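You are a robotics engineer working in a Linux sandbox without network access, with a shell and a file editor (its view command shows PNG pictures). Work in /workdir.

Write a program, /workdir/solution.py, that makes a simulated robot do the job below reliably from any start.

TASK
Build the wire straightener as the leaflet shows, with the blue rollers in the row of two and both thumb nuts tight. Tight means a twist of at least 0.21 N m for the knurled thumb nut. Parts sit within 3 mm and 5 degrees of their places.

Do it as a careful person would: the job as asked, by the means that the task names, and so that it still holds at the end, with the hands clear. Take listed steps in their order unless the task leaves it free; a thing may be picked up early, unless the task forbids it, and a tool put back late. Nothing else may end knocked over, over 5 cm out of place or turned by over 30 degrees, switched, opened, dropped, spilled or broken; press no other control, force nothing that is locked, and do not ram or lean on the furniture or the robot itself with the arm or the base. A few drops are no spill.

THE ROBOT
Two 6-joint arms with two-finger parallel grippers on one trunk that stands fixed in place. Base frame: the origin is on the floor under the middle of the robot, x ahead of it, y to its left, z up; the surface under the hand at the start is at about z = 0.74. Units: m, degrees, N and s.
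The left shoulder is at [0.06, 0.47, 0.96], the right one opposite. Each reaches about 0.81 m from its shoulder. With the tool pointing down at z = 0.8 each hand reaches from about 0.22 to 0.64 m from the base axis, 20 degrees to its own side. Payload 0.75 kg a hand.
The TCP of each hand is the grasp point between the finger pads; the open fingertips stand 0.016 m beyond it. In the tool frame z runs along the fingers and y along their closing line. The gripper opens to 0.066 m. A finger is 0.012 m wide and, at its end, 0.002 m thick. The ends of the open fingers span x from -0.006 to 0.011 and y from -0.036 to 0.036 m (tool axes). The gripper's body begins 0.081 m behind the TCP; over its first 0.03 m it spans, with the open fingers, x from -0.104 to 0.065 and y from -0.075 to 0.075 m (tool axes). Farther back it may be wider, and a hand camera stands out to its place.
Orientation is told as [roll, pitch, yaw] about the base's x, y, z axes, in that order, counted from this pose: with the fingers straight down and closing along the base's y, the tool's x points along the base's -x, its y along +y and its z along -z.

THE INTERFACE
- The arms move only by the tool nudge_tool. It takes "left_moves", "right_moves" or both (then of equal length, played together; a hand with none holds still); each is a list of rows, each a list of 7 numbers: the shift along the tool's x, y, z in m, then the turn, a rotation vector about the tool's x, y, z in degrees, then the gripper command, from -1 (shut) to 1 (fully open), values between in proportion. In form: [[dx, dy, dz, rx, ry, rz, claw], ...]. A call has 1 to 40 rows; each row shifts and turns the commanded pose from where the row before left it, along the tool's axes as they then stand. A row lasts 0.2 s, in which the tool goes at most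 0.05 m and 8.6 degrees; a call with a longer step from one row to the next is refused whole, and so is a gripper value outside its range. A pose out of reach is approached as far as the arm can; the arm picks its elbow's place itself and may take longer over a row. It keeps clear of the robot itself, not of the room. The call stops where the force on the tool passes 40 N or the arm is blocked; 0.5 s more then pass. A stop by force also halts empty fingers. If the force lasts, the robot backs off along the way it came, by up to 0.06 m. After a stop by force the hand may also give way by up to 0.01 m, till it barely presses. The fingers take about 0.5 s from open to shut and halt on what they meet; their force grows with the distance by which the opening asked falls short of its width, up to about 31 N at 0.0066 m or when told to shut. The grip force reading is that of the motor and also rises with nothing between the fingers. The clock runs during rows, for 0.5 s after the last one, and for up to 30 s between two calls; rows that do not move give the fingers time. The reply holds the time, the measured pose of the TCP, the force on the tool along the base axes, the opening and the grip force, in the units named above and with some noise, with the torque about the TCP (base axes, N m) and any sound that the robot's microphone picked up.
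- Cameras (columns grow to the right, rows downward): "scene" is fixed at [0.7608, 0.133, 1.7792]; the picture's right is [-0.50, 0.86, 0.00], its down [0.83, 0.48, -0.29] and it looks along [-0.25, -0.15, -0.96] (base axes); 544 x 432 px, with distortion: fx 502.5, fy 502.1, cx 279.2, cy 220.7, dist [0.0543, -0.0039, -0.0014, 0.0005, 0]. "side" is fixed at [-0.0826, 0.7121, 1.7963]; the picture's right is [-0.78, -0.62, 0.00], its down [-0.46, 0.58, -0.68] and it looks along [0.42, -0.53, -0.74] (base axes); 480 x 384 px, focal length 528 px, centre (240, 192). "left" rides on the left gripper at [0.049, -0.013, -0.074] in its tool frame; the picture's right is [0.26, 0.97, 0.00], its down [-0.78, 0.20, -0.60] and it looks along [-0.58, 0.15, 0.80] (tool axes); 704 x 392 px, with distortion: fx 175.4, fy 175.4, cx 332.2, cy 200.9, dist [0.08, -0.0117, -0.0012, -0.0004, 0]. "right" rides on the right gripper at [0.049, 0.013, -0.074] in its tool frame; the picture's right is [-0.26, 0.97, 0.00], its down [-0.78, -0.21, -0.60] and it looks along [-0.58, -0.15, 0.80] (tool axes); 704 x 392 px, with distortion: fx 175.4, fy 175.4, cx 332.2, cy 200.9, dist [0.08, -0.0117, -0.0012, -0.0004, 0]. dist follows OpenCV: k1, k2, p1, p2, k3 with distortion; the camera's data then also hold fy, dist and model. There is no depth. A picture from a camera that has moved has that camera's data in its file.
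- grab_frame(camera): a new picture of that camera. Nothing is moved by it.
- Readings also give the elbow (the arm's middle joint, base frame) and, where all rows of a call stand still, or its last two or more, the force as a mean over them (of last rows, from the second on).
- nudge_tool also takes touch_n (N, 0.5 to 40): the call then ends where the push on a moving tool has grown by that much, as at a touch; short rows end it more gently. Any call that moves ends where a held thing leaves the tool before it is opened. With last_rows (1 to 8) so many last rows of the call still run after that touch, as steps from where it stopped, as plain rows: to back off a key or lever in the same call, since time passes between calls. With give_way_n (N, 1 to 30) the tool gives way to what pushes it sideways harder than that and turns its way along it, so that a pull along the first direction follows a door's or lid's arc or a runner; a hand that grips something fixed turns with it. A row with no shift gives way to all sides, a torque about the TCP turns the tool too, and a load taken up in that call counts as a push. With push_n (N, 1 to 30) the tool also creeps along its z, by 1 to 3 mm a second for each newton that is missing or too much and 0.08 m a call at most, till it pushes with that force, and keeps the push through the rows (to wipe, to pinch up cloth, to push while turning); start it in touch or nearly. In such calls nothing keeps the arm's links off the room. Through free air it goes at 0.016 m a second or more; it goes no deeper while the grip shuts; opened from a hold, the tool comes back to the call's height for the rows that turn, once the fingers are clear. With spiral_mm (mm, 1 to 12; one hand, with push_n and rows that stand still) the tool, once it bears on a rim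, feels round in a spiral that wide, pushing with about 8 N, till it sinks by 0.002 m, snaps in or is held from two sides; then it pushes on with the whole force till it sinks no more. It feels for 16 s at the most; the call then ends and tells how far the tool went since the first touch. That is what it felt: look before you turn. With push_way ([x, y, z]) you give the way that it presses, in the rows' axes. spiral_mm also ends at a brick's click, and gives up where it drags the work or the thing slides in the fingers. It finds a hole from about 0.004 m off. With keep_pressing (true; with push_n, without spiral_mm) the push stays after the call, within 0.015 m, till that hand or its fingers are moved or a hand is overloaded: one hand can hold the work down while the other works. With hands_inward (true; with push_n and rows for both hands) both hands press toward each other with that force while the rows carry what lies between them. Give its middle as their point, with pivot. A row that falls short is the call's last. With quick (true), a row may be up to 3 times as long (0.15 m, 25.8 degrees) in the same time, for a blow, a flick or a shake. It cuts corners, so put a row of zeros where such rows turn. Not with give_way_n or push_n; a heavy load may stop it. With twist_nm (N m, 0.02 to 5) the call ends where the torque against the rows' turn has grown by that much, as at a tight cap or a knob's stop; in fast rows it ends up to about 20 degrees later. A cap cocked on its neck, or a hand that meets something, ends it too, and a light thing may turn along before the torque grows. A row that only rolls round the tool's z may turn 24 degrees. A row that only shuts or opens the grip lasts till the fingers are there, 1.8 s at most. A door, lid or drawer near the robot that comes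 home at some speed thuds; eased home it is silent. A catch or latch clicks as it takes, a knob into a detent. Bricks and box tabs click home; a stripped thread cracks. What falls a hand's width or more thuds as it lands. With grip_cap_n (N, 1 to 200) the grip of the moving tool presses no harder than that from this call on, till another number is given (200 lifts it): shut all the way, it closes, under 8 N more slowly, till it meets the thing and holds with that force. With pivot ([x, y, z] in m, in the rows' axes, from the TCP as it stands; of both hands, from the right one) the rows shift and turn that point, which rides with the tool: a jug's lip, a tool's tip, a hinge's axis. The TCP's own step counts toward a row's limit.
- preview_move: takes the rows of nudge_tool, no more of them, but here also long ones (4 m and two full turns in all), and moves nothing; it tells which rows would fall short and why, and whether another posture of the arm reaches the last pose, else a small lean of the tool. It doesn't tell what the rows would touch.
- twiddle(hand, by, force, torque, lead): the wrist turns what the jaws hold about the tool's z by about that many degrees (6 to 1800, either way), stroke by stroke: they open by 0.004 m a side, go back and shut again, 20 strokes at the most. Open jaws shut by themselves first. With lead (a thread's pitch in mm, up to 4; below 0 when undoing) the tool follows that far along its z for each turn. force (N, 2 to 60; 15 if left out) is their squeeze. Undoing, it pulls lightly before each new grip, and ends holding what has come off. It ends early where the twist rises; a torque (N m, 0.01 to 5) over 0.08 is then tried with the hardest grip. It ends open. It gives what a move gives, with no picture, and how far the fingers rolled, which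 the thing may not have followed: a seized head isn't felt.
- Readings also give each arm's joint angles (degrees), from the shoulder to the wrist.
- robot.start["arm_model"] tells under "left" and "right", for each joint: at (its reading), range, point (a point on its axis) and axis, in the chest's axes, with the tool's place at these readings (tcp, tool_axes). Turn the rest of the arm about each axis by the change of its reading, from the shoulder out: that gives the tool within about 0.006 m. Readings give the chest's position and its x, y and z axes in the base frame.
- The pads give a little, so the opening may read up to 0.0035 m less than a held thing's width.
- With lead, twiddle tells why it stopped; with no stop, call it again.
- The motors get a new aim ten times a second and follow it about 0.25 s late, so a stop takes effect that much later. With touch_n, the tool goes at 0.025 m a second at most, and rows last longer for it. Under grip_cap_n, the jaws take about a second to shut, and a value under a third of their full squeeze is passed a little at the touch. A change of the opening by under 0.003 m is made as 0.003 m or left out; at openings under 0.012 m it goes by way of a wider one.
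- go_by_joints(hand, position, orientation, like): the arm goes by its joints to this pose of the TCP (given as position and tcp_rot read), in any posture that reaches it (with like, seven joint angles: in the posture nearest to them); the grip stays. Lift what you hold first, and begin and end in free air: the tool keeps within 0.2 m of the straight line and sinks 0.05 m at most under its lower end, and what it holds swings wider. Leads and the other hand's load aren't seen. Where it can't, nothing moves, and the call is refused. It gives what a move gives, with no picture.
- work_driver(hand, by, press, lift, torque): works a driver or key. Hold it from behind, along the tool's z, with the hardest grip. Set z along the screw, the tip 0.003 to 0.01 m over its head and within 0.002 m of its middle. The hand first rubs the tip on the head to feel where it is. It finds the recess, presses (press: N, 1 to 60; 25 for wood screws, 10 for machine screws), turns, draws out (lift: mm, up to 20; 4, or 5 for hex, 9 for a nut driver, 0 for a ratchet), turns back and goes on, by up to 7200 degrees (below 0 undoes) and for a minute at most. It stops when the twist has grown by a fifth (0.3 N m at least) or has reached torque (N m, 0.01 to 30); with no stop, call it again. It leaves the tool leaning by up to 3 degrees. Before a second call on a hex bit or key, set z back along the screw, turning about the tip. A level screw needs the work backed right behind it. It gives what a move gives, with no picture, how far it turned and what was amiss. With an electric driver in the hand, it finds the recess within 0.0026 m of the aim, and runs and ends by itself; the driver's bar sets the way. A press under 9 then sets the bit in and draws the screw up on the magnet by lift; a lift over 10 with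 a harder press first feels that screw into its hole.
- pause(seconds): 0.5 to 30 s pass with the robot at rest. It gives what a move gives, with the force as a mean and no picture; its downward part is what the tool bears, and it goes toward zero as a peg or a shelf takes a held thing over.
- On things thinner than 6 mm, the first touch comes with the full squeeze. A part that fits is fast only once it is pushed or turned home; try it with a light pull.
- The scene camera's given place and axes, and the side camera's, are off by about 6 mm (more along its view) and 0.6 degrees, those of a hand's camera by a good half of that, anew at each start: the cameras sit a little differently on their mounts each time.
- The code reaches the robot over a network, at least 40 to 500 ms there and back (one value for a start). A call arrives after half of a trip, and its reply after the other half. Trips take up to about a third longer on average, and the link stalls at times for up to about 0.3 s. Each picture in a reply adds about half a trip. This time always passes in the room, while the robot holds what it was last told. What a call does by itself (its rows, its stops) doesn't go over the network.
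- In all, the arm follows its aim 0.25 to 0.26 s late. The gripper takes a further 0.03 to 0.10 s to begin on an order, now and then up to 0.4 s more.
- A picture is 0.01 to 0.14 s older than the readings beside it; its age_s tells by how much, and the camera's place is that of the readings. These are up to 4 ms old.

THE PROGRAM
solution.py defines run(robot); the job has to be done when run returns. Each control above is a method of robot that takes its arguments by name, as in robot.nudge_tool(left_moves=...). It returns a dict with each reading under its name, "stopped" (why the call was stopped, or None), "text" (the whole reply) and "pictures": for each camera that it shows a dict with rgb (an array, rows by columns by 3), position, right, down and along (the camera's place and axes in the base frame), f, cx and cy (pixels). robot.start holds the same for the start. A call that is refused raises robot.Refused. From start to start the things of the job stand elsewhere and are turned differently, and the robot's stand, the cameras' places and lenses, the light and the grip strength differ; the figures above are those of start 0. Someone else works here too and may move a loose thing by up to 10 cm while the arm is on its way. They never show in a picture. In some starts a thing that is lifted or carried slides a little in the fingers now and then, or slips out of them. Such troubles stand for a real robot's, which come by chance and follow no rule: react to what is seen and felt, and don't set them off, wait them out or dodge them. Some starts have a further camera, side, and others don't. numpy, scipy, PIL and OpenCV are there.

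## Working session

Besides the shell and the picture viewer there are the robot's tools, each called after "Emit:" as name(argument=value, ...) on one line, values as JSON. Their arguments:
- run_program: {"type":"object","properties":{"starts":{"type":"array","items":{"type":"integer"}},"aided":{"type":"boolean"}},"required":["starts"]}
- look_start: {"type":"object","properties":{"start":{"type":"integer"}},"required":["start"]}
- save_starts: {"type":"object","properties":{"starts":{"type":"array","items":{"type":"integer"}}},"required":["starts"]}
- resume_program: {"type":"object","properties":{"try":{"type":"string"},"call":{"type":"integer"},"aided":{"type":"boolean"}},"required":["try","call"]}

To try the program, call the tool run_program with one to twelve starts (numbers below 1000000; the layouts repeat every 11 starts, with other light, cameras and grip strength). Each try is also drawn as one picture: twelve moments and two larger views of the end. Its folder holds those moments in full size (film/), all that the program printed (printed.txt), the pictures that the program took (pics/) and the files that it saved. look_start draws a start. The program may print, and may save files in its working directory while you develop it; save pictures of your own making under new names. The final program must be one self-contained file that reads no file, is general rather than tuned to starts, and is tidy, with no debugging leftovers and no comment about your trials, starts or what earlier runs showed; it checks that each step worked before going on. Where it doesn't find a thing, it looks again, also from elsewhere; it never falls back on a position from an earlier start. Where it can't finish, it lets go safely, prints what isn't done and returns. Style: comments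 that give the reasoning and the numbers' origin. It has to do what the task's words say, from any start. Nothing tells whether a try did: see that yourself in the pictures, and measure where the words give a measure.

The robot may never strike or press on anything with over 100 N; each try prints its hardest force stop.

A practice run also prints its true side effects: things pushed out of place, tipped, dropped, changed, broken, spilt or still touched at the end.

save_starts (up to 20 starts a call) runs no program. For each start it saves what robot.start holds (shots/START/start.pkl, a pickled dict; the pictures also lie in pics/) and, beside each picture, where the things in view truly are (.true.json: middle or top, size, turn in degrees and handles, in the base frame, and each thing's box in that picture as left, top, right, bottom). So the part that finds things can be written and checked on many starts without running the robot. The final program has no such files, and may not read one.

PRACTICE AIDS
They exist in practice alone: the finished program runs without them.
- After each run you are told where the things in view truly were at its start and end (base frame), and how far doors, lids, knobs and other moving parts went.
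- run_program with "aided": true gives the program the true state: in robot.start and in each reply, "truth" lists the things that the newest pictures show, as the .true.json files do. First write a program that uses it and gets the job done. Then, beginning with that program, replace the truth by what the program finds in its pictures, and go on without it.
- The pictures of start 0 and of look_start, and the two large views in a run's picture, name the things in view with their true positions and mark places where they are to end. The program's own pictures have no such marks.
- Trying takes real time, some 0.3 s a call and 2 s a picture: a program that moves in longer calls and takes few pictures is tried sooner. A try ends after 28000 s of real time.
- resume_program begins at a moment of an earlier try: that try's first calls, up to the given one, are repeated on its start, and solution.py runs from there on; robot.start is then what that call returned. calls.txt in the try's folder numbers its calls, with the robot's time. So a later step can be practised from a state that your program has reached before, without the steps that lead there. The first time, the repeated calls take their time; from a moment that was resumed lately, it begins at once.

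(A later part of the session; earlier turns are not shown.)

```bash
cd /workdir; cat dev/src/h_build.py dev/src/i_run.py
```

```text
# ============================================================================ taking up and putting down

Plan = namedtuple('Plan', 'cost side hold part stance direct', defaults=(np.inf,) + (None,) * 5)
WIDE = 0.042                            # the opening round a post or nut: 7 mm to each side of the knurl
SPARE_ROOM = {'left': np.array([0.34, 0.22, TABLE]), 'right': np.array([0.34, -0.26, TABLE])}


class Handler(Workplace):
    """Takes parts up, puts them aside and tows the base."""

    def seat_stance(self, side, hold, seat, things):
        if by_its_ends(hold) or abs(slant_of(hold)) > (4 if hold.kind == 'nut' else 66):
            return Stance()
        return stance(side, hold, seat.raised(0.002), width_of(hold) + 0.006, things, carrying=True)

    def plan(self, parts, seat=None, ignoring=()):
        """The cheapest way to take one of the parts, for that seat or else to put it aside."""
        kind, best = parts[0].kind, Plan()
        things = [thing for thing in self.things() if thing not in ignoring]
        at_seat = [thing for thing in things if [thing] != parts]
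        for skewed in (False, True):
            # Of the turned parts, only one that lies on its side can swing round between the fingers.
            these = [part for part in parts if not skewed or kind == 'plate' or abs(part.R[2, 2]) < 0.4]
            options = []
            for side, hold in itertools.product(SIGN, holds(kind, skewed) if these and best.cost == np.inf else ()):
                then = squeezed(hold)
                direct = self.seat_stance(side, then, seat, at_seat).cost if seat and not (skewed and kind == 'plate') else np.inf
                # Held far from its middle, the plate would sag in the fingers.
                unsafe = (skew_of(hold) / 4) ** 2 + (norm(hold.p - PAD) / 0.02) ** 2 if kind == 'plate' else (skew_of(hold) / 20) ** 2
                onward = min(direct, detour_cost(then))
                options.append((onward + unsafe + (slant_of(then) / 90) ** 2, side, hold, onward == direct))
            for onward, side, hold, direct in sorted(options, key=lambda option: option[0]):
                for part in these if onward < best.cost else ():
                    pose = stance(side, hold, part, opening_for(hold), [thing for thing in things if thing is not part])
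                    if onward + pose.cost < best.cost:
                        best = Plan(onward + pose.cost, side, hold, part, pose, direct)
        return best

    def doubt(self, part):
        """Forget the part and look closely at where it was."""
        self.loose.remove(part)
        if part.kind == 'plate':
            self.add_plate(part)
            return
        self.look_around(part.p, 0.03)
        if not any(norm(other.p - part.p) < 0.03 for other in self.loose if other.kind == part.kind):
            self.false_finds[part.kind].append(part.p)
            if part.sure:               # it was there, so it has been moved
                self.look_around(part.p, 0.13)

    def take(self, parts, seat=None):
        """Take one of the parts up and give the plan for that; None if a closer look came first."""
        plan = self.plan(parts, seat)
        part = plan.part or min(parts, key=lambda part: part.sure)
        self.note('plan', part.kind, part.p * 1e3, deg(part.tilt), part.sure, plan.cost, plan.side, plan.hold and slant_of(plan.hold), plan.direct)
        if not part.sure:
            return self.doubt(part)
        if not plan.part:
            return self.make_room(parts)
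        arm, opening = self.arms[plan.side], opening_for(plan.hold)
        arm.open_to(opening)
        self.travel(arm, plan.stance.p + 0.035 * EZ, plan.stance.R)
        # Seen from the posture of the grasp, the errors of the arm's model all but cancel.
        seen = self.seen_again(part, [arm.look()])
        if seen.score < 0.75:
            return self.doubt(part)
        self.loose[self.loose.index(part)] = seen
        pose = stance(arm.side, plan.hold, seen, opening, self.things(but=seen), [plan.stance.spin])
        if pose.cost == np.inf or norm(seen.p - part.p) > 0.008:
            return None
        over = pose.p + 0.023 * EZ
        arm.play(arm.path_to(over, pose.R, 0.01) + arm.path_to(pose.p, pose.R, 0.007, (over, pose.R)))
        arm.settle(pose.p, pose.R, 0.0012, 2)
        hold = seen.inside(*arm.pose)
        arm.grip(0)
        self.note('gripped', arm.gap * 1e3, (hold.p - plan.hold.p) * 1e3)
        if not -0.0045 < arm.gap - width_of(plan.hold) < 0.007:
            arm.grip(opening)
            seen.sure = False
            raise Miss(f'the fingers missed the {NAME[part.kind]}', seen.p)
        arm.held = squeezed(hold)
        self.loose.remove(seen)
        return plan

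    def make_room(self, parts):
        """None of the parts can be taken: put aside the nearest neighbour that is in the way and can be."""
        others = [other for other in self.loose if other not in parts and other.kind != 'plate']
        near = sorted(others, key=lambda other: min(norm(other.p - part.p) for part in parts))[:4]
        for group in [[other] for other in near] + [near]:
            if self.plan(parts, ignoring=group).part:
                for other in group:
                    if self.plan([other]).part:
                        return self.clear_away(other)
        for part in parts:
            part.sure = False
        raise Miss(f'the {NAME[parts[0].kind]} is out of reach', parts[0].p)

    def clear_away(self, part, keep_off=()):
        plan = self.take([part])
        if plan:
            self.put_aside(self.arms[plan.side], keep_off)

    def free_spots(self, side, keep_off):
        """Places on the bare table near the arm, the roomiest first."""
        spots = (SPARE_ROOM[side] + lattice(np.arange(-0.06, 0.061, 0.03), np.arange(-0.12, 0.181, 0.03), [0.01])).reshape(-1, 3)
        room = np.min([thing.distance(spots) for thing in self.things() + list(keep_off)], 0)
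        return spots[np.argsort(0.15 * norm(spots - SPARE_ROOM[side], axis=1) - np.minimum(room, 0.07))]

    def put_down_options(self, side, hold, spot):
        """The cost and tool pose of each way to put the part down there, and how it will then rest."""
        things, gap = self.things(), width_of(hold) + 0.008
        if stands_up(hold, slack=4):
            part = Thing(hold.kind, spot, rz(np.pi / 2)).resting_on(TABLE)
            righted = hold.at(hold.p, ry(-rad(tilt_left(hold)) * (hold.kind != 'axle')) @ hold.R)
            pose = stance(side, righted, part.raised(0.003), gap, things, carrying=True)
            yield pose.cost, pose, part
        elif hold.kind != 'plate':
            for way in rad(np.arange(0, 360, 20)):
                part = Thing(hold.kind, spot, rz(way) @ ry(rad(RESTING[hold.kind][1]))).resting_on(TABLE)
                pose = stance(side, hold, part.raised(0.003), gap, things, carrying=True)
                # Lay it so that it can be stood up from the next hold.
                onward = [detour_cost(head_up(then)) + stance(side, then, part, opening_for(then), things).cost
                          for then in holds(hold.kind, False) if pose.cost < np.inf and stands_up(head_up(then))]
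                yield pose.cost + min(onward + [20]), pose, part

    def put_aside(self, arm, keep_off=()):
        for spot in self.free_spots(arm.side, keep_off):
            cost, pose, part = min(self.put_down_options(arm.side, arm.held, spot), key=lambda option: option[0])
            if cost < np.inf and all(max(overlap(part, thing), overlap(thing, part)) < -0.005 for thing in self.things()):
                break
        else:
            raise Trouble(f'there is no room to put the {NAME[arm.held.kind]} down')
        self.travel(arm, pose.p + 0.025 * EZ, pose.R)
        self.check_hold(arm, arm.look())
        p = pose.p + EZ * (TABLE - arm.held.carried(pose.p, pose.R).foot)
        arm.line(p, pose.R, 0.006, touching=True)
        if arm.load.foot > TABLE + 0.001:
            arm.line(p - 0.001 * EZ, pose.R, 0.003, touching=True)
        part = part.at(np.r_[arm.load.p[:2], part.p[2]], part.R)
        self.note('aside', part.kind, part.p * 1e3, deg(arm.load.tilt), (arm.load.foot - TABLE) * 1e3)
        part.sure = part.kind != 'plate'
        arm.let_go()
        self.loose.append(part)
        arm.line(p + 0.04 * EZ, pose.R, 0.01)

    def check_hold(self, arm, view):
        """Measure how the part sits in the fingers; it may have slid."""
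        R = view.tool[1]
        axes = np.kron(np.eye(2), R)
        load, fits = arm.held.carried(*view.tool), []
        for slide in (1, 3):
            prior = axes @ np.diag(np.r_[0.0015 * slide, 0.0006, 0.001 * slide, rad([0.7, 2 * slide, 0.7])] ** 2) @ axes.T
            seen = load.nudged(locate(load, [view], prior)[0])
            fits.append((quality(seen, [view])[0] - 0.03 * slide, seen))
            if fits[0][0] > 0.55:
                break
        edges, seen = max(fits, key=lambda fit: fit[0])
        hold = seen.inside(*view.tool)
        self.note('hold', edges, (hold.p - arm.held.p) * 1e3, deg(turn_of(hold.R @ arm.held.R.T)))
        if edges > 0.3:
            arm.held = hold

    # ------------------------------------------------------------------------ towing

    def plan_tow(self):
        """The best way to pull the base by one of its posts to where both hands can work on it."""
        base, options = self.base, []
        goals = lattice(np.arange(0.285, 0.48, 0.015), np.arange(-0.2, 0.08, 0.015), [DECK]).reshape(-1, 1, 1, 3)
        t, bows = np.linspace(0, 1, 17)[:, None], np.linspace(-1.2, 1.2, 7)[:, None, None]
        for end, post in enumerate(self.posts):
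            chord = goals - post.p
            ways = (post.p + t * chord + t * (1 - t) * bows * np.cross(EZ, chord)).reshape(-1, len(t), 3)
            backs, steps = towed(unit(base.p - post.p), ways), np.diff(ways, axis=1)
            pushed = (unit(steps) * backs[:, 1:]).sum(2).max(1)         # a pushed trailer jackknifes
            costs = 4 * (awkwardness(ways[:, -1] + 0.094 * backs[:, -1], backs[:, -1]) ** 2).sum(0)
            costs += 3 * norm(steps, axis=2).sum(1)
            bent = 1 - (unit(steps[:, 0]) * unit(steps[:, -1])).sum(1)
            costs += np.where((pushed > 0.35) | (ways[..., 0].min(1) < 0.28), np.inf, bent / 2)
            options += [(costs[k], end, ways[k], backs[k]) for k in np.argsort(costs)[:150] if costs[k] < np.inf]
        outline, best = base.shape.skin[base.shape.skin[:, 2] == 0][::5] - 0.005 * EZ, (np.inf,)
        parts = [part for part in self.loose if part.kind != 'plate']
        for cost, end, way, backs in sorted(options, key=lambda option: option[0]):
            if cost > best[0]:
                break
            poses = [base.at(p + 0.094 * back, rz(azimuth(back) + np.pi * end)) for p, back in zip(way[::2], backs[::2])]
            # What lies close by at the start is in the way only if the base comes closer still.
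            swept = np.array([pose.world(outline) for pose in poses])
            for thing in self.trays + self.fixtures[1:2]:
                gaps = thing.distance(swept).min(1)
                cost += (max(min(gaps[0], 0.012) - gaps.min(), 0) / 0.008) ** 2
            gaps = np.array([pose.distance(np.reshape([np.r_[part.p[:2], 0.75] for part in parts], (-1, 3))) for pose in poses])
            in_the_way = [part for part, gap in zip(parts, gaps.T) if gap.min() < min(gap[0] - 0.004, part.shape.radius + 0.012)]
            cost += 1.2 * len(in_the_way)
            # With the plate on, the handle is what stands out of it: the stud or its nut.
            post = Thing('post', way[0] + 0.027 * self.covered * EZ, rz(azimuth(way[len(way) // 2] - way[0])))
            for side, slant in itertools.product(SIGN, (0, 15, 28)) if cost < best[0] else ():
                # The pads' faces take the pull, so the fingers close along it.
                pose = stance(side, across('post', slant), post, WIDE, self.things(), rad([90, 70, 110, -90, -70, -110]))
                if pose.cost < np.inf:
                    total = cost + pose.cost / 2 + reach_cost(side, pose.p + way[-1] - way[0], pose.R) + (side == 'right') / 2
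                    if total < best[0]:
                        best = total, self.arms[side], pose, way, poses, in_the_way
        if best[0] == np.inf:
            raise Trouble('the base cannot be brought within reach')
        self.note('tow', best[0], best[1].side, best[3][0] * 1e3, best[3][-1] * 1e3, best[4][-1].p * 1e3, deg(azimuth(best[4][-1].R[:, 0])), awkwardness(best[4][-1].p, best[4][-1].R[:, 0]), [part.kind for part in best[5]])
        return best[1:]

    def tow(self, arm, pose, way):
        arm.open_to(WIDE)
        self.travel(arm, pose.p + 0.05 * EZ, pose.R)
        base = self.sight(arm.look(), 'base')
        if not base:
            return
        error = min(base.world(POSTS) - way[0], key=norm)
        points = pose.p + way - way[0] + error * np.linspace(1, 0, len(way))[:, None]
        arm.line(points[0], pose.R, 0.012)
        arm.grip(0)
        # Under the base's drag the soft joints trail by several degrees: lead them by what they trail.
        lead, aim = np.zeros(6), arm.q
        for point in np.r_[points[1:], points[-1:]]:
            goal = self.cal.joints(arm.side, point, pose.R)
            p, R = chain(arm.side, goal + lead)[:2]
            last, aim = aim, joints_for(arm.side, np.maximum(p, [NEAREST_X, -1, 0]), R)
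            if arm.gap < 0.003 or not arm.play([(last + aim) / 2, aim], touching=True):
                break
            lead = aim - goal + 0.6 * (goal - arm.q)
            self.note('towing', (arm.pose[0] - point) * 1e3, deg(lead), arm.gap * 1e3)
        arm.let_go(WIDE)

    def bring_base_near(self):
        """Where it starts, neither hand can stand upright over both posts, as turning a nut needs."""
        arm, pose, way, poses, in_the_way = self.plan_tow()
        if in_the_way:
            return self.clear_away(in_the_way[0], poses)
        self.tow(arm, pose, way)
        self.find_base_again()


# ============================================================================ building

# The height of each part's middle over the base's top, and the heights over that seat at which
# its bore or pin meets a rim on the way down.
SEATS = {'axle': (0.0105, (0.012,)), 'bush': (0.014, (0.029, 0.02)), 'white': (0.015, (0.026, 0.017)),
         'blue': (0.015, (0.026, 0.017)), 'plate': (0.0275, (0.0175, 0.009)), 'nut': (0.038, (0.011,))}
UNDER = {'axle': (), 'bush': ('axle',), 'white': ('bush',), 'blue': ('bush',), 'plate': ('white', 'blue'), 'nut': ()}
# The leaflet's steps.
STEPS = [('axle', HOLES), ('bush', HOLES), ('white', HOLES[:3]), ('blue', HOLES[3:]), ('plate', np.zeros((1, 3))), ('nut', POSTS)]
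# Side steps for feeling a part onto its place: a sunflower pattern out to 4.5 mm along the camera's
# line of sight, where a picture tells least, and to 2.5 mm across it.
SIDE_STEPS = np.sqrt(np.arange(16))[:, None] * heading(np.pi + 2.4 * np.arange(-1, 15)) * [0.00115, 0.00065, 0]
< truncated lines 251-269 >
...(norm((p - spot)[:2]) > 0.01 for p in done)]
            if places:
                shoulder = SHOULDER['left' if kind in ('axle', 'bush') else 'right']
                return sorted(places, key=lambda place: -norm(self.base.world(place.p) - shoulder))
        return []

    def build(self):
        most, idle = 0, 0
        while self.open_places() or self.to_tighten:
            self.note('checkpoint')
            try:
                self.next_move()
            except Miss as miss:
                self.note('MISS', miss, miss.where * 1e3)
                self.to_look_at.append(miss.where)
            most, idle = max(most, len(self.fitted)), 0 if len(self.fitted) > most else idle + 1
            if idle > 30:
                raise Trouble('30 moves in a row brought no further part into its place')

    def next_move(self):
        laden = [arm for arm in self.arms.values() if arm.held]
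        if laden:
            self.put_aside(laden[0])
        elif self.to_check:
            self.audit(self.to_check.pop())
        elif self.to_look_at:
            self.look_around(self.to_look_at.pop(), 0.12)
        elif awkwardness(self.base.p, self.base.R[:, 0]).max() > 1:
            self.bring_base_near()
        elif self.to_tighten:
            self.screw_down(self.to_tighten[0])
        else:
            self.fit(self.open_places()[0])

    def finish(self):
        """Put down whatever is still held, take the hands away and tell what is left to do."""
        for arm in self.arms.values():
            try:
                if arm.held:
                    self.put_aside(arm)
                self.park(arm)
            except (Trouble, Miss, self.robot.Refused) as trouble:
                print(f'The {arm.side} hand was not cleared: {trouble}.')
        left = {kind: len(spots) - sum(part.kind == kind for part in self.fitted) for kind, spots in STEPS}
        undone = [f'fitting {count} x {NAME[kind]}' for kind, count in left.items() if count]
        undone += ['tightening a thumb nut'] * bool(self.to_tighten)
        print(f'Not done: {", ".join(undone)}.' if undone else 'The straightener is built and both thumb nuts are tight.')

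    def fit(self, place):
        """One move toward getting a part of that kind to its place."""
        # What has fallen on the base has to come off it first.
        strays = [part for part in self.loose if self.base.distance(np.r_[part.p[:2], 0.75]) < 0.01 and part.p[2] > DECK]
        if strays and strays[0].kind != place.kind:
            return self.clear_away(strays[0])
        parts = strays[:1] or [part for part in self.loose if part.kind == place.kind]
        if not parts:
            # One that was not seen on its seat may be there all the same.
            if not any(self.check_place(each) for each in self.open_places()):
                self.search(place.kind)
            return
        plan = self.take(parts, place.carried(self.base.p, self.base.R))
        if plan and plan.direct:
            self.insert(self.arms[plan.side], place)

    def peep(self, arm, p, R):
        """The side step from the tool pose p, R that lets the camera see past a held plate or nut."""
        steps = {'plate': [(0, -0.055 * SIGN[arm.side], 0), (0, 0.075 * SIGN[arm.side], 0)],
                 'nut': [(-0.03, 0, 0), (-0.015, 0.025, 0), (-0.015, -0.025, 0)]}.get(arm.held.kind, [])
        steps = [R @ step * [1, 1, 0] for step in steps]
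        return next((step for step in steps if reach_cost(arm.side, p + step, R, 0) < np.inf), np.zeros(3))

    def line_up(self, arm, place):
        """Hover by the place until one picture has both the held part and the base where they should be.

        Gives the seat and the tool's axes for it, or None if the base has gone.
        """
        above = (SEATS[place.kind][1][0] + 0.012) * EZ
        seat = place.carried(self.base.p, self.base.R)
        pose = self.seat_stance(arm.side, arm.held, seat, self.things())
        if pose.cost == np.inf:
            raise Miss(f'the {NAME[place.kind]} lies badly in the fingers', seat.p)
        R = upright_over(arm.side, seat.p, -SWING) if place.kind == 'nut' else pose.R
        step = self.peep(arm, seat.p + above - R @ arm.held.p, R)
        self.travel(arm, seat.p + above + step - R @ arm.held.p, R)
        for _ in range(4):
            view = arm.look()
            self.check_hold(arm, view)
            hidden = len(visible_edges(self.base, view, self.built + [arm.load])[0]) < 40
            base = self.sight(view, 'base') or (self.base if hidden else None)
            if not base:
                self.put_aside(arm)
                return self.find_base_again()
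            if self.seat_stance(arm.side, arm.held, seat, self.things()).cost == np.inf:
                raise Miss(f'the {NAME[place.kind]} has slid in the fingers', seat.p)
            seat = place.carried(base.p, base.R)
            if place.kind == 'plate':
                R = seat.R @ arm.held.R.T
            elif place.kind != 'nut':
                R = turn_onto(R @ arm.held.R[:, 2], EZ) @ R
            self.note('hover', (arm.load.p - seat.p - above - step) * 1e3, deg(arm.load.tilt))
            if norm(arm.load.p - seat.p - above - step) < 0.008 and norm(turn_of(R @ arm.pose[1].T)) < rad(4):
                break
            arm.line(seat.p + above + step - R @ arm.held.p, R, 0.008)
        if step.any():
            arm.line(seat.p + above - R @ arm.held.p, R, 0.012)
        return seat, R

    def press(self, arm, p, R, rim):
        """Bring the held part exactly over p, 3 mm above the rim, and go down to 11 mm below it.

        On the rim the soft joints make that about 10 N: enough to slide in over a chamfer.
        """
        over = p + (rim + 0.003) * EZ - R @ arm.held.p
        arm.line(over, R, 0.005)
        arm.settle(over, R, 0.0007)
        before = arm.load.p - p
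        arm.line(over - 0.014 * EZ, R, 0.003, touching=True)
        self.note('peck', rim * 1e3, before * 1e3, (arm.load.p - p) * 1e3)
        return arm.load.p[2] - p[2]

    def lower(self, arm, seat, R):
        """Feel the part down past each rim, a step aside each time it stays on one."""
        line_of_sight = rz(azimuth(R @ (arm.held.p - MOUNT[arm.side][0])))
        for rim in SEATS[seat.kind][1]:
            if not any(self.press(arm, seat.p + line_of_sight @ step, R, rim) < rim - 0.005 for step in SIDE_STEPS):
                return False
        for deeper in (0.003, 0.007, 0.011):
            arm.line(np.r_[arm.load.p[:2], seat.p[2] - deeper] - R @ arm.held.p, R, 0.004, touching=True)
            self.note('down', (arm.load.p - seat.p) * 1e3)
            if arm.load.p[2] - seat.p[2] < 0.0015:
                break
        return True

    def insert(self, arm, place):
        for _ in range(2):
            lined_up = self.line_up(arm, place)
            if not lined_up:
                return
            if self.start_nut(arm, *lined_up) if place.kind == 'nut' else self.lower(arm, *lined_up):
                break
        else:
            self.to_check.append(place)
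            raise Miss(f'the {NAME[place.kind]} did not go on', lined_up[0].p)
        arm.let_go()
        p, R = arm.pose
        arm.line(p + 0.05 * EZ, R, 0.012)
        if not self.take_stock(arm, place):
            raise Miss(f'the {NAME[place.kind]} is not on its seat', lined_up[0].p)

    def on_seat(self, place, base, views):
        """The part as the views have it on or over its seat in that base, with its score, and by how much it is too high."""
        seat, others = place.carried(base.p, base.R), [base] * (place.kind != 'axle')
        others += [part.carried(base.p, base.R) for part in self.fitted if norm(part.p - place.p) > 0]
        raised = [seat.raised(z) for z in np.arange(0, SEATS[place.kind][1][0] + 0.002, 0.002)]
        moves = np.pad(lattice(*[np.linspace(-0.001, 0.001, 3)] * 2).reshape(-1, 2), ((0, 0), (0, 4)))
        part = max(raised, key=lambda part: match(part, views, moves, 0.8, others, 29).max())
        part = part.nudged(fit_edges(part, views, spread(0.0006, 0.001, 1, 0.3), [2, 2], others)[0])
        self.note('seated', part.kind, (part.p - seat.p) * 1e3, deg(part.tilt), *quality(part, views, others))
        return part.scored(quality(part, views, others)[0]), part.p[2] - seat.p[2]

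    def inspect(self, arm, place):
        """The part on or over that seat, or None, and by how much it is too high.

        Unless all looks well from where the hand is, it looks from three more sides.
        """
        # Half way between how well the edges fit a part that is there and an empty seat; steel on the base shows least.
        enough = 0.33 if place.kind == 'axle' else 0.52
        view = arm.look()
        base = self.sight(view, 'base')
        if base:
            part, high = self.on_seat(place, base, [view])
            if part.score > enough + 0.05 and (high < 0.004 or place.kind == 'nut'):
                return part, high
        for lost in (False, True):
            if lost:
                self.find_base_again()
            views = self.look_from(arm, self.base.world(place.p), 0.15, (-35, 30, -40), (0, 35, 0), (35, 30, 40))
            if any([self.sight(view, 'base') for view in views]):
                break
        part, high = self.on_seat(place, self.base, [each.place(self.cal) for each in views or [view]])
        return part if part.score > enough else None, high

    def take_stock(self, arm, place):
        """Count a part as fitted if the pictures have it on that seat; stuck higher up, it is loose. Gives the part."""
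        part, high = self.inspect(arm, place)
        self.fitted = [other for other in self.fitted if norm(other.p - place.p) > 0]
        if part and (high < 0.004 or place.kind == 'nut'):
            self.fitted.append(place)
        elif part:
            part.sure = True
            self.loose = [other for other in self.loose if norm(other.p - part.p) > 0.008] + [part]
        if place.kind == 'nut':
            # Drawing one end of the plate down may ease the other, so the first nut is tested again.
            self.to_tighten = [other for other in self.fitted[::-1] if other.kind == 'nut']
        return part

    def check_place(self, place):
        arm, p = self.nearest_arm(self.base.p), self.base.world(place.p)
        arm.open_to(0.066)
        self.look_at(arm, p, 0.15, 0, 20)
        return self.take_stock(arm, place)

    def audit(self, place):
        """A seat that gave trouble may be taken already, or what belongs under it may be out of place."""
        if not self.check_place(place):
            for part in list(self.fitted):
                if part.kind in UNDER[place.kind] and (place.kind == 'plate' or norm((part.p - place.p)[:2]) < 0.01):
                    self.check_place(part)

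    # ------------------------------------------------------------------------ the nuts

    def start_nut(self, arm, seat, R):
        """Press the nut on the stud's point and turn it, so that the thread has it when it is let go."""
        rim = SEATS['nut'][1][0]
        for step in SIDE_STEPS[:6]:
            if self.press(arm, seat.p + step, R, rim) < rim - 0.008:       # it has gone past the stud
                break
            arm.roll(2 * SWING, 10, twist_nm=0.15)
            self.note('started', (arm.load.p - seat.p) * 1e3, arm.held.p * 1e3, arm.stopped[:60])
            # The chamfers and that much of a turn let it down by over 3 mm.
            if arm.load.p[2] - seat.p[2] < rim - 0.0015:
                return True
            arm.roll(-SWING - arm.wrist, 15)
        return False

    def stroke(self, arm, nut, start, angle, step, **stop):
        """Grip the nut with the wrist at `start` degrees, turn it and let go. Tells whether `stop` ended the turn.

        The fingertips reach 2 mm past the knurl. It lies 2 mm off the wrist's axis toward the pads' middle,
        since a slipping hand rolls off it to the side that it began on.
        """
        grasp = np.array([0.002, 0, 0.0135])
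        arm.settle(nut.p - arm.pose[1] @ grasp, arm.pose[1], 0.004, 1)
        arm.roll(start - arm.wrist, 23)
        R = upright_over(arm.side, nut.p, start)
        arm.line(nut.p - R @ grasp, R, 0.008)
        arm.settle(nut.p - R @ grasp, R, 0.001, 4)
        arm.grip(0)
        if abs(arm.gap - GRIP['nut'][0]) > 0.005:
            arm.grip(WIDE)
            raise Miss('the thumb nut was not between the fingers', nut.p)
        e = (arm.pose[0] - nut.p + R @ grasp) @ R
        reached = arm.roll(angle, step, **stop)
        self.note('stroke', stop, reached, arm.wrist - start, e * 1e3, (arm.pose[0] - nut.p + arm.pose[1] @ grasp) @ arm.pose[1] * 1e3, arm.gap * 1e3, self.robot.last[arm.side + '_torque'][2], self.robot.last[arm.side + '_grip_force'])
        arm.let_go(WIDE)
        return reached

    def screw_down(self, place):
        """Run the nut down in long strokes, then tighten it in short ones until the pads slip on it."""
        seat = place.carried(self.base.p, self.base.R)
        arm = min(self.arms.values(), key=lambda arm: (arm.side == 'left') / 2 + norm(arm.pose[0] - seat.p)
                  + reach_cost(arm.side, seat.p + 0.013 * EZ, upright_over(arm.side, seat.p, -SWING), 0.04))
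        arm.open_to(WIDE)
        self.travel(arm, seat.p + 0.055 * EZ, upright_over(arm.side, seat.p, 0))
        nut, high = self.inspect(arm, place)
        if not nut:
            self.to_check.append(place)
            raise Miss('the thumb nut did not stay on its post', seat.p)
        R = upright_over(arm.side, nut.p, 0)
        self.travel(arm, nut.p + 0.03 * EZ, R)
        arm.line(nut.p - R @ PAD, R, 0.008)
        for _ in range(10):
            if self.stroke(arm, nut, -SWING, 2 * SWING, 15, twist_nm=0.12):
                break
            drop = np.clip(high, 0, PITCH * 2 * SWING / 360)
            nut, high = nut.raised(-drop), high - drop
        # How much the pads hold depends on how they meet the knurl, so each stroke begins at another angle.
        starts = itertools.count(-60, 10)
        tight = any(self.stroke(arm, nut, next(starts), 30, 2, twist_nm=TESTED) for _ in range(8))
        # A stop makes the wrist spring back a little: end on strokes without one.
        for _ in range(3):
            self.stroke(arm, nut, next(starts), 30, 3)
        arm.line(arm.pose[0] + 0.045 * EZ, arm.pose[1], 0.012)
        nut, high = self.inspect(arm, place)
        if tight and nut and high < 0.004:
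            self.to_tighten.remove(place)


def upright_over(side, p, roll):
    """The tool's axes with the fingers straight down over p and the wrist at `roll` degrees."""
    return tool_axes(bearing(side, p), 0, rad(roll))


def run(robot):
    builder = Builder(robot)
    try:
        builder.survey()
        builder.build()
    except (Trouble, Miss, robot.Refused) as trouble:
        print(f'Stopped: {trouble}.')
    builder.finish()
```

```bash
cd /workdir; sed -n 246,272p dev/src/h_build.py; cat dev/src/e_arm.py; cat dev/ed.py
```

```text
# The leaflet's steps.
STEPS = [('axle', HOLES), ('bush', HOLES), ('white', HOLES[:3]), ('blue', HOLES[3:]), ('plate', np.zeros((1, 3))), ('nut', POSTS)]
# Side steps for feeling a part onto its place: a sunflower pattern out to 4.5 mm along the camera's
# line of sight, where a picture tells least, and to 2.5 mm across it.
SIDE_STEPS = np.sqrt(np.arange(16))[:, None] * heading(np.pi + 2.4 * np.arange(-1, 15)) * [0.00115, 0.00065, 0]
SWING = 140                             # degrees to each side that the wrist rolls when it turns a nut
PITCH = 0.00125                         # of the M8 studs
TESTED = 0.23                           # N m: a tenth over the twist asked for; the pads slip from about 0.25 on


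class Builder(Handler):
    """Goes through the leaflet's steps."""

    def __init__(self, robot):
        super().__init__(robot)
        self.to_tighten = []            # the fitted nuts that have yet to pass a twist test
        self.to_look_at = []            # spots where something went wrong
        self.to_check = []              # seats that may not be as they are thought to be

    def open_places(self):
        """The places of the first unfinished step, the farthest from the hand first so that it never reaches over a part."""
        for kind, spots in STEPS:
            done = [part.p for part in self.fitted if part.kind == kind]
            places = [Thing(kind, spot + SEATS[kind][0] * EZ) for spot in spots if all(norm((p - spot)[:2]) > 0.01 for p in done)]
            if places:
                shoulder = SHOULDER['left' if kind in ('axle', 'bush') else 'right']
                return sorted(places, key=lambda place: -norm(self.base.world(place.p) - shoulder))
# ============================================================================ moving an arm

class Miss(Exception):
    """A step failed in a way that a new look around `where`, and a new try, may mend."""

    def __init__(self, why, where):
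        super().__init__(why)
        self.where = where


class Servo:
    """A Kalman filter for how far from their aim an arm's joints come to rest.

    The state: the shift and turn by which the commanded pose is off what the rows add up to, and
    for each joint a constant droop, a droop with the links' weight, and the lag of its friction.
    """
    STICKING = rad([.22, .62, .38, .05, .05, .1])       # the usual lag, from slow moves to and fro

    def __init__(self, side, q):
        self.side, self.x = side, np.r_[np.zeros(18), -self.STICKING]
        self.P = np.diag(np.r_[np.zeros(6), rad([.1, .3, .3, .1, .3, .1, 0, .1, .1, .2, .3, 0]), 0.3 * self.STICKING + rad(.03)] ** 2)
        self.restart(q, 2.5)

    def restart(self, q, doubt=1):
        """The commanded pose is unknown, but it keeps the joints at q. Gives the aim that would do so."""
        self.x[:6], self.P[:6], self.P[:, :6], self.origin = 0, 0, 0, chain(self.side, q)[0]
        self.P[:6, :6] = doubt ** 2 * spread(0.002, 0.004, 0.25, 0.25)
        return self.aim_for(q)

    def terms(self, q, ways):
        _, _, points, axes = chain(self.side, q)
        turns = np.c_[np.cross(axes, self.origin - points), axes].T
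        return np.c_[np.linalg.pinv(turns, 1e-3), np.eye(6), np.diag(gravity_torques(self.side, q)), np.diag(ways)]

    def aim_for(self, q, ways=np.zeros(6)):
        """The aim that brings the joints to q; `ways` tells for each from which side (-1 to 1)."""
        return q - self.terms(q, ways) @ self.x

    def learn(self, q, ways, error):
        H = self.terms(q, ways)
        # A joint that was not led may rest anywhere within its friction.
        noise = np.diag((rad(0.05) + 0.15 * self.STICKING + 3 * self.STICKING * (abs(ways) < 1)) ** 2)
        self.P[6:12, 6:12] += np.eye(6) * rad(0.015) ** 2
        if error @ np.linalg.solve(H @ self.P @ H.T + noise, error) > 60:
            self.P[:6, :6] += spread(0.005, 0.005, 0.7, 0.7)        # the robot has reset its command
        K = self.P @ H.T @ np.linalg.inv(H @ self.P @ H.T + noise)
        self.x += K @ error
        self.P -= K @ H @ self.P


class Arm:
    """One arm, moved along paths of joint angles so that its posture is always the planned one."""

    def __init__(self, robot, side, cal):
        self.robot, self.side, self.cal = robot, side, cal
        self.take(robot.start)
        self.aim = self.q.copy()        # where the rows so far have left the commanded pose
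        self.servo = Servo(side, self.q)
        self.claw = 1.0
        self.held = None                # the part in the fingers, told in the tool frame

    def take(self, reply):
        self.q, self.gap = read_joints(reply, self.side), reply[self.side + '_finger_gap']
        self.stopped, self.text = reply.get('stopped') or '', reply.get('text', '')

    @property
    def pose(self):
        return self.cal.tool(self.side, self.q)

    @property
    def load(self):
        return self.held.carried(*self.pose)

    @property
    def wrist(self):
        """The last joint's angle in degrees, clockwise as seen along the fingers."""
        return deg(SIGN[self.side] * self.q[5])

    def send(self, rows, **options):
        """Play the rows. Tells whether the commanded pose is where they were to leave it."""
        for k in range(0, len(rows), 40):
            self.take(self.robot.nudge_tool(**{self.side + '_moves': rows[k:k + 40]}, **options))
            cut_short = self.stopped or 'out of reach' in self.text
            if cut_short:
                self.aim = self.servo.restart(self.q)
            if self.held and (self.gap < 0.005 or 'left the tool' in self.stopped):
                lost, self.held = self.load, None
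                raise Miss(f'the {NAME[lost.kind]} slipped out of the fingers', lost.p)
            if cut_short:
                return False
        return True

    def play(self, path, touching=False):
        """Lead each joint along the path by its friction's lag, and take that lead back at the end."""
        aims = []
        for k, q in enumerate(path):
            ahead = path[min(k + 2, len(path) - 1)] - (path[k - 3] if k > 2 else self.q)
            ways = np.clip(ahead / rad(0.06), -1, 1)
            aims.append(self.servo.aim_for(q, ways))
        rows, (p0, R0) = [], chain(self.side, self.aim)[:2]
        for self.aim in aims + [aims[-1], self.servo.aim_for(path[-1])]:
            p, R = chain(self.side, self.aim)[:2]
            shift, twist = R0.T @ (p - p0), turn_of(R0.T @ R)
            count = int(max(norm(shift) / 0.049, norm(twist) / rad(8.5))) + 1
            rows += [np.r_[shift @ turn(twist * k / count) / count, deg(twist) / count, self.claw].tolist()
                     for k in range(count)]
            p0, R0 = p, R
        done = self.send(rows)
        if done and not touching:
            self.servo.learn(path[-1], ways, self.q - path[-1])
        return done

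    def roll(self, angle, step, **options):
        """Turn the last joint alone by `angle` degrees, clockwise as seen along the fingers.

        Tells whether the `twist_nm` among the options stopped it.
        """
        count = int(abs(angle) / step) + 1
        self.aim = self.aim + np.r_[np.zeros(5), SIGN[self.side] * rad(angle)]
        self.send([[0] * 5 + [float(angle / count), self.claw]] * count, **options)
        return 'torque grew' in self.stopped

    def path_to(self, p, R, step, start=None):
        p0, R0 = start or self.pose
        twist = turn_of(R @ R0.T)
        count = int(max(norm(p - p0) / step, norm(twist) / rad(6))) + 1
        return [self.cal.joints(self.side, p0 + (p - p0) * t, turn(twist * t) @ R0) for t in eased(count)]

    def line(self, p, R, step=0.02, touching=False):
        return self.play(self.path_to(p, R, step), touching)

    def settle(self, p, R, within, tries=3):
        """Friction scatters each move by about 0.6 mm: repeat it until the pads are near enough."""
        for _ in range(tries):
            now_p, now_R = self.pose
            if norm((now_p + now_R @ PAD - p - R @ PAD) * [1, 1, 0.6]) < within:
                break
            self.line(p, R, 0.004)

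    def open_to(self, gap):
        """Set the opening that the next rows ask for."""
        self.claw = float(np.clip(gap / 0.033 - 1, -1, 1))

    def grip(self, gap, **options):
        self.open_to(gap)
        self.send([[0] * 6 + [self.claw]], **options)

    def unload(self):
        """Take the strain out of the soft joints, so that the hand doesn't jump as it lets go."""
        self.play([self.q.copy()], touching=True)

    def let_go(self, gap=None):
        gap, self.held = gap or self.gap + 0.008, None
        self.unload()
        self.grip(gap)

    def look(self):
        picture = self.robot.grab_frame(camera=self.side)['pictures'][self.side]
        return View(picture, self.side, self.gap).place(self.cal)


def eased(count):
    """Fractions of a way in about `count` rows, the last of them short."""
    return np.r_[np.arange(1, count) / count, 1 - 0.3 / count, 1] if count > 2 else np.arange(1, count + 1) / count


def sub(f,a,b,cnt=1):
    f='/workdir/dev/src/'+next(n for n in __import__('os').listdir('/workdir/dev/src') if n.startswith(f))
    s=open(f).read(); assert a in s,(f,a[:80]); open(f,'w').write(s.replace(a,b,cnt))
def cut(f,a,z,b):
    """replace from a up to (not including) z; z None = end of file"""
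    f='/workdir/dev/src/'+next(n for n in __import__('os').listdir('/workdir/dev/src') if n.startswith(f))
    s=open(f).read(); i=s.index(a); j=len(s) if z is None else s.index(z,i+1); open(f,'w').write(s[:i]+b+s[j:])
```

```bash
cd /workdir; cat dev/src/g_job.py
```

```text
# ============================================================================ the job

COUNT = {'blue': 2, 'bush': 5, 'nut': 2, 'white': 3, 'axle': 5}     # the easiest to tell apart come first
CRUISE = 0.815                          # the lowest point of hand and load in travel: over the posts and nuts


class Trouble(Exception):
    """A step can't be done."""


class Workplace:
    """The two arms and what is known of the table."""

    def __init__(self, robot):
        self.robot, self.cal = robot, Calibration()
        self.arms = {side: Arm(robot, side, self.cal) for side in SIGN}
        self.fixtures = [PLATFORM]      # things to keep off
        self.loose = []                 # parts on the table and trays
        self.fitted = []                # parts on the base, told in its frame
        self.false_finds = {kind: [] for kind in COUNT}

    @property
    def base(self):
        return self.cal.mark('base')

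    @property
    def posts(self):
        return [Thing('post', p) for p in self.base.world(POSTS)]

    @property
    def trays(self):
        return [self.cal.mark(side) for side in SIGN]

    @property
    def built(self):
        base = self.base
        return [part.carried(base.p, base.R) for part in self.fitted]

    @property
    def covered(self):
        return any(part.kind == 'plate' for part in self.fitted)

    def things(self, but=None):
        return [thing for thing in self.fixtures + self.trays + [self.base] + self.built + self.loose if thing is not but]

    def hiding(self, p, but=None):
        """The things near p that may hide something there."""
        return [thing for thing in self.things(but) if thing.kind != 'platform' and thing.distance(p) < 0.06]

    # ------------------------------------------------------------------------ travel

    def cruising(self, arm, q):
        """The joint angles q, raised if need be to the cruising height."""
        p, R = self.cal.tool(arm.side, q)
        low = TABLE + clearances([(p, R)], arm.gap, [], arm.held)[0]
        return q if low >= CRUISE else self.cal.joints(arm.side, p + (CRUISE - low) * EZ, R)

    def travel(self, arm, p, R):
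        """Straight up, across by the joints, and straight down to the pose."""
        for other in self.arms.values():
            if other is not arm:
                self.park(other)
        self.go(arm, self.cal.joints(arm.side, p, R))

    def park(self, arm):
        q = joints_for(arm.side, np.array([0.28, -0.47 * SIGN[arm.side], 0.99]), tool_axes(0, 0))
        if abs(arm.q - q).max() > 0.2:
            self.go(arm, q)

    def go(self, arm, goal):
        for _ in range(3):
            arm.play(self.route(arm, goal))
            if abs(arm.q - goal).max() < rad(2.5):
                return
        raise Miss('the arm did not get there', self.cal.tool(arm.side, goal)[0])

    def route(self, arm, goal):
        def leg(a, b, step):
            poses = [chain(arm.side, a + (b - a) * t)[:2] for t in np.linspace(0, 1, 7)]
            rows = max(max(norm(p1 - p0) / step, norm(turn_of(R0.T @ R1)) / rad(7.5))
                       for (p0, R0), (p1, R1) in zip(poses, poses[1:]))
            return [a + (b - a) * t for t in eased(int(6 * rows) + 1)] if rows > 0.01 else []

        def vertical(a, b):
            (p0, R), (p1, _) = self.cal.tool(arm.side, a), self.cal.tool(arm.side, b)
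            count = int(norm(p1 - p0) / 0.02 + 0.9)
            return [self.cal.joints(arm.side, p0 + (p1 - p0) * t, R) for t in eased(count)]

        start, end = self.cruising(arm, arm.q), self.cruising(arm, goal)
        middle, routes = (start + end) / 2, []
        # The way across bulges outward; where that meets something, draw the arm in and up on the way.
        for drawn_in in rad([0, 8, 16, 28]):
            bend = drawn_in * np.array([0, -1, 0.6, 0, 0.4, 0])
            across = leg(start, middle + bend, 0.042) + leg(middle + bend, end, 0.042) if drawn_in else leg(start, end, 0.042)
            across = [self.cruising(arm, q) for q in across]
            poses = [self.cal.tool(arm.side, q) for q in across[1:-2]]
            room = clearances(poses, arm.gap, self.fixtures, arm.held).min() if poses else 1
            routes.append((room, across))
            if room > 0.012:
                break
        across = max(routes, key=lambda route: route[0])[1]
        return vertical(arm.q, start) + across + vertical(end, goal) or [goal]

    # ------------------------------------------------------------------------ looking

    def viewpoint(self, side, target, distance, way=0, lean=0, roll=0):
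        """A free tool pose whose camera has the target ahead along the fingers, nearest to the angles asked."""
        options = []
        for more_lean, more_way in lattice([0, 8, 16, 24, 32, 40, -10], [0, -20, 20, -45, 45]).reshape(-1, 2):
            R = tool_axes(bearing(side, target) + rad(way + more_way), rad(lean + more_lean), rad(roll))
            p = target - R @ (MOUNT[side][0] + distance * EZ)
            options.append((reach_cost(side, p, R, 0) + (more_lean / 25) ** 2 + (more_way / 50) ** 2, p, R))
        for cost, p, R in sorted(options, key=lambda option: option[0]):
            if cost < np.inf and clearances([(p, R)], 0.066, self.things(), self.arms[side].held).min() > 0.015:
                return p, R
        return None

    def look_at(self, arm, target, distance, *angles):
        for farther in (0, 0.03, 0.07):
            pose = self.viewpoint(arm.side, target, distance + farther, *angles)
            if pose:
                self.travel(arm, *pose)
                return arm.look()
        return None

    def sight(self, view, name, either_way=False):
        """Fit a landmark in the view and learn from it. Gives it as this view has it, or None."""
        held, fits = self.arms[view.side].held, []
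        J, prior = self.cal.sighting(view.place(self.cal), name)
        for _ in range(1 + either_way):
            self.cal.half_turn(name, either_way)
            mark = self.cal.mark(name)
            others = self.loose + self.built + ([held.carried(*view.tool)] if held else [])
            fits.append((*locate(mark, [view], prior, [thing for thing in others if mark.distance(thing.p) < 0.08]), mark))
        x, posterior, met, shown, mark = max(fits, key=lambda fit: fit[2])
        self.cal.half_turn(name, mark is not fits[-1][-1])
        self.note('sight', name, met, shown, x @ np.linalg.solve(prior, x), x[:3] * 1e3)
        if met < 25 or met < 0.35 * shown or x @ np.linalg.solve(prior, x) > 40:
            return None
        seen = mark.nudged(x).inside(view.p, view.R)
        self.cal.update(J, prior, x, posterior)
        view.place(self.cal)
        return seen.carried(view.p, view.R)

    def note(self, *words):
        pass

    # ------------------------------------------------------------------------ surveying

    def overhead_views(self):
        """Sets of views of the whole table: by each fixed camera with the arms out of its way, then by the hands."""
        for arm in self.arms.values():
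            self.park(arm)
        for camera in ('scene', 'side'):
            if camera in self.robot.start['pictures']:
                yield [View(self.robot.grab_frame(camera=camera)['pictures'][camera])]
        yield [view for arm in self.arms.values() for view in self.sweep(arm, 0.26)]

    def overview(self):
        """Find the large things. Where one is there, its finder scores 0.7 to 0.9."""
        for views in self.overhead_views():
            leaflet = find_leaflet(views)
            trays = [find_tray(views, side, [leaflet]) for side in SIGN]
            base, plate = find_base(views, trays, [leaflet]), find_plate(views, [leaflet])
            self.note('overview', *[thing.score for thing in (leaflet, base, plate, *trays)])
            if all(thing.score > 0.5 for thing in (leaflet, base, plate, *trays)):
                self.fixtures, self.loose = [PLATFORM, leaflet] + find_cloth(views, [leaflet]), [plate]
                for name, mark in zip(self.cal.MARKS, [base] + trays):
                    self.cal.set_mark(name, mark, 0.012, 2)
                return
        raise Trouble('the base, the plate, the trays and the leaflet were not all found')

    def survey(self):
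        """Calibrate both hands on the base, and find all the parts from close by."""
        for _ in range(3):
            self.overview()
            rough = self.base
            if len(self.calibrate(self.arms['right'])) > 2:
                break
        else:
            raise Trouble('the hand camera did not find the base')
        # A fixed camera's error is much the same for all that it showed.
        shift = np.r_[self.base.p - rough.p, 0, 0, 0]
        self.fixtures[1:] = [thing.nudged(shift) for thing in self.fixtures[1:]]
        for side in SIGN:
            self.cal.set_mark(side, self.cal.mark(side).nudged(shift), 0.005, 1.5)
        self.add_plate(self.loose.pop().nudged(shift))
        views = {'right': self.sweep(self.arms['right'])}
        views['left'] = self.calibrate(self.arms['left']) + self.sweep(self.arms['left'])
        self.review(views)

    def review(self, views):
        leaflet = find_leaflet([view.place(self.cal) for side in SIGN for view in views[side]])
        if leaflet.score > 0.6:
            self.fixtures = [PLATFORM, leaflet] + (find_cloth(views['right'], [leaflet]) or self.fixtures[2:])
        for side in SIGN:
            self.recognise(views[side], TOP[..., 1] * SIGN[side] < 0.03, COUNT)

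    def find_base_again(self):
        """Find the base from overhead and then from close by; once the red plate is on it, by that."""
        for views in self.overhead_views():
            hiding = self.fixtures[1:2]
            rough = find_plate(views, hiding, DECK + 0.03) if self.covered else find_base(views, self.trays, hiding)
            self.note('base', rough.score, rough.p * 1e3, deg(azimuth(rough.R[:, 0])))
            if rough.score > 0.3 and self.covered:
                rough = self.measure_plate(rough.raised(DECK + SEATS['plate'][0] - rough.p[2]))
            if rough and rough.score > 0.3:
                self.cal.set_mark('base', rough, *((0.003, 1) if self.covered else (0.012, 2)))
                nearer = self.nearest_arm(rough.p)
                if len(self.calibrate(nearer)) > 2:
                    self.calibrate(next(arm for arm in self.arms.values() if arm is not nearer))
                    return
        raise Trouble('the base was not found')

    def measure_plate(self, rough):
        """The plate as two close views have it, or None if they don't bear it out."""
        views = self.look_from(self.nearest_arm(rough.p), rough.p, 0.18, (0, 20, 0), (30, 35, 40))
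        # On its battens it lies level and at a known height; after a fall it may lie anyhow.
        for first in (spread(0.008, 0.001, 0.3, 2), spread(0.012, 0.012, 4, 3), spread(0.015, 0.02, 12, 5)) if views else ():
            plate = rough
            for prior in (first, spread(0.002, 0.002, 1, 1)):
                plate = right_way_round(plate.nudged(locate(plate, views, prior)[0]), views)
            plate.score, plate.sure = sum(quality(plate, views)), True
            self.note('plate', plate.p * 1e3, deg(plate.tilt), plate.score)
            if plate.score > 1.5:
                return plate
        return None

    def add_plate(self, rough):
        plate = self.measure_plate(rough)
        self.loose += [plate] if plate else []
        return plate

    def nearest_arm(self, p):
        return self.arms['left' if p[1] > -0.02 else 'right']

    def look_from(self, arm, target, distance, *angles):
        views = [self.look_at(arm, target, distance, *each) for each in angles]
        return [view for view in views if view]

    def calibrate(self, arm):
        """Views of the base from well different angles tell the joints' errors apart."""
        views = []
        for angles in ((0, 15, 0), (25, 25, 60), (-30, 30, 50), (-25, 15, -55), (30, 35, -50)):
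            view = self.look_at(arm, self.base.p, 0.2, *angles)
            if view and self.sight(view, 'base', either_way=not views and not self.covered):
                views.append(view)
        return views

    def sweep(self, arm, distance=0.21, shift=0.0):
        """Pictures of the arm's half of the table, each place from three or four sides."""
        views, s = [], -SIGN[arm.side]
        for k, y in enumerate((0.03, 0.17, 0.31, 0.45)):
            for x in (0.36, 0.5, 0.64)[::1 if k % 2 else -1]:
                target = np.array([x - shift, s * (y - shift) - 0.02, TABLE])
                view = self.look_at(arm, target, distance)
                if view:
                    views.append(view)
                    if self.cal.mark(arm.side).distance(target) < 0.08:
                        self.sight(view, arm.side)
        return views

    def levels(self, kind, p, margin=0.015):
        """The heights on which a part near p may stand; an axle also in a tray's or the base's hole."""
        inner = max(min(np.array(thing.shape.boxes[0][:2]) - abs(thing.own(p)[:2])) for thing in self.trays + [self.base])
        return [level for level, may in ((TABLE, inner < margin), (DECK, inner > -margin),
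                                         (DECK - 0.012, kind == 'axle' and inner > 0.005)) if may]

    def misfit(self, part):
        """By how much, beyond 2.5 mm, the part would hover, lean on nothing or be sunk into something."""
        hover = min(abs(part.foot - level) for level in self.levels(part.kind, part.p, 0.003 if part.upright else 0.02))
        if part.kind == 'axle' and part.upright:
            return max(hover - 0.0025, 0)
        solids = self.trays + [self.base, self.fixtures[1]]
        sunk = max(overlap(part, thing) for thing in solids)
        tilt = deg(part.tilt) if part.kind not in SYMMETRIC else 90 - abs(90 - deg(part.tilt))
        if min(abs(tilt - resting) for resting in RESTING[part.kind]) > 12:
            sunk = max(sunk, min(0.008, *[-overlap(part, thing) for thing in solids + self.loose + self.built]))
        return max(max(hover, sunk) - 0.0025, 0)

    def recognise(self, views, region, kinds):
        """Add the parts that the views show in that region of TOP to the loose ones."""
        leaflet = self.fixtures[1]
        ahead = (TOP - leaflet.p) @ unit(leaflet.R[:, 0] * [1, 1, 0])
        region = region & (abs(TOP[..., 1]) < 0.57) & ((ahead < -0.006) | (abs(leaflet.own(TOP)[..., 1]) > 0.215))
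        for cloth in self.fixtures[2:]:
            region[cloth.near(TOP + 0.745 * EZ, 0.001)] = False
        for view in views:
            view.place(self.cal).blanks = self.fixtures[1:] + self.posts
        for kind in kinds:
            # The base has the colour of axles and white rollers.
            ground = region & ~self.base.near(TOP + DECK * EZ, 0.003) if kind in ('axle', 'white') else region
            for seed in seeds(kind, views, ground)[:2 * COUNT[kind] + 3]:
                self.consider(kind, seed, views)
            # No more of a kind can be loose than are left to fit: the weakest finds are the false ones.
            found = sorted((part for part in self.loose if part.kind == kind), key=lambda part: -part.score)
            spare = found[self.left_to_fit(kind):]
            self.loose = [part for part in self.loose if part not in spare]

    def consider(self, kind, seed, views):
        taken = [part for part in self.loose + self.built if part.score > 1.1 or part.kind in (kind, 'plate')]
        if any(part.distance(seed + z * EZ) < 0.004 for part in taken for z in (0.748, 0.766)):
            return
        others = [thing for thing in self.hiding(seed + DECK * EZ) if thing not in self.loose or thing.score > 1.1]
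        near = best_views(seed + DECK * EZ, views, others)
        if not near:
            return
        part = identify(kind, seed, near, self.levels(kind, seed), self.misfit, others)
        part.score -= 0.2 * any(norm(part.p - p) < 0.015 for p in self.false_finds[kind])
        rivals = [other for other in self.loose if other.kind != 'plate' and overlap(part, other) > 0.004]
        good = part.score > 0.7 and all(part.score > other.score for other in rivals)
        if self.misfit(part) == 0:
            part = part.resting_on(min(self.levels(kind, part.p, 0.02), key=lambda level: abs(level - part.foot))).scored(part.score)
        part.sure = part.upright and part.score > 1.1
        self.note('part', kind, good, part.p * 1e3, deg(part.tilt), part.score)
        if good:
            self.loose = [other for other in self.loose if other not in rivals] + [part]

    def left_to_fit(self, kind):
        return COUNT[kind] - sum(part.kind == kind for part in self.fitted)

    def lacking(self):
        return [kind for kind in COUNT if sum(part.kind == kind for part in self.loose) < self.left_to_fit(kind)]

    def seen_again(self, part, views):
        """The part as the views have it, near where it was, with its score."""
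        others = self.hiding(part.p, but=part)
        for view in views:
            view.blanks = self.fixtures[1:]
        if part.kind == 'plate':
            prior = spread(0.003, 0.0015, 0.5, 1.5)
        else:
            prior = spread(0.004, 0.0007, 0.3, 0.3) if part.upright else spread(0.004, 0.001, 3, 7)
        seen = part.nudged(locate(part, views, prior, others)[0])
        seen.score, seen.sure = sum(quality(seen, views, others)), part.sure
        self.note('again', part.kind, seen.p * 1e3, (seen.p - part.p) * 1e3, deg(seen.tilt), *quality(seen, views, others))
        return seen

    def look_around(self, p, radius):
        """Bring what is known within `radius` of p up to date, from several sides."""
        arm, p = self.nearest_arm(p), np.r_[p[:2], 0.752]
        arm.open_to(0.066)
        if radius < 0.05:
            views = self.look_from(arm, p, 0.14, (-35, 30, -40), (0, 8, 0), (35, 30, 40))
        else:
            spots = [p] + list(p + 0.6 * radius * heading(np.arange(6) * np.pi / 3))
            views = [view for spot in spots for view in self.look_from(arm, np.r_[max(spot[0], 0.26), spot[1:]], 0.18, ())]
        for part in [part for part in self.loose if norm((part.p - p)[:2]) < radius]:
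            near = best_views(part.p, views, self.hiding(part.p, but=part))
            if near and self.seen_again(part, near).score < 0.85:
                self.loose.remove(part)
        known = list(self.loose)
        if views:
            self.recognise(views, norm((TOP - p)[..., :2], axis=2) < radius, self.lacking())
        for part in self.loose:
            part.sure |= part not in known and (radius < 0.05 or part.score > 1.2)

    def search(self, kind):
        """Go over the whole table for parts of that kind, from other places each time."""
        if kind == 'plate':
            for views in self.overhead_views():
                if self.add_plate(find_plate(views, self.fixtures[1:2])):
                    return
        for distance, shift in ((0.2, 0.07), (0.17, 0.035), (0.24, 0.1)) if kind != 'plate' else ():
            for side in list(SIGN)[::1 if kind in ('axle', 'bush') else -1]:
                self.arms[side].open_to(0.066)
                self.recognise(self.sweep(self.arms[side], distance, shift), TOP[..., 1] * SIGN[side] < 0.06, self.lacking())
                if any(part.kind == kind for part in self.loose):
                    return
        raise Trouble(f'no further {NAME[kind]} was found')
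```

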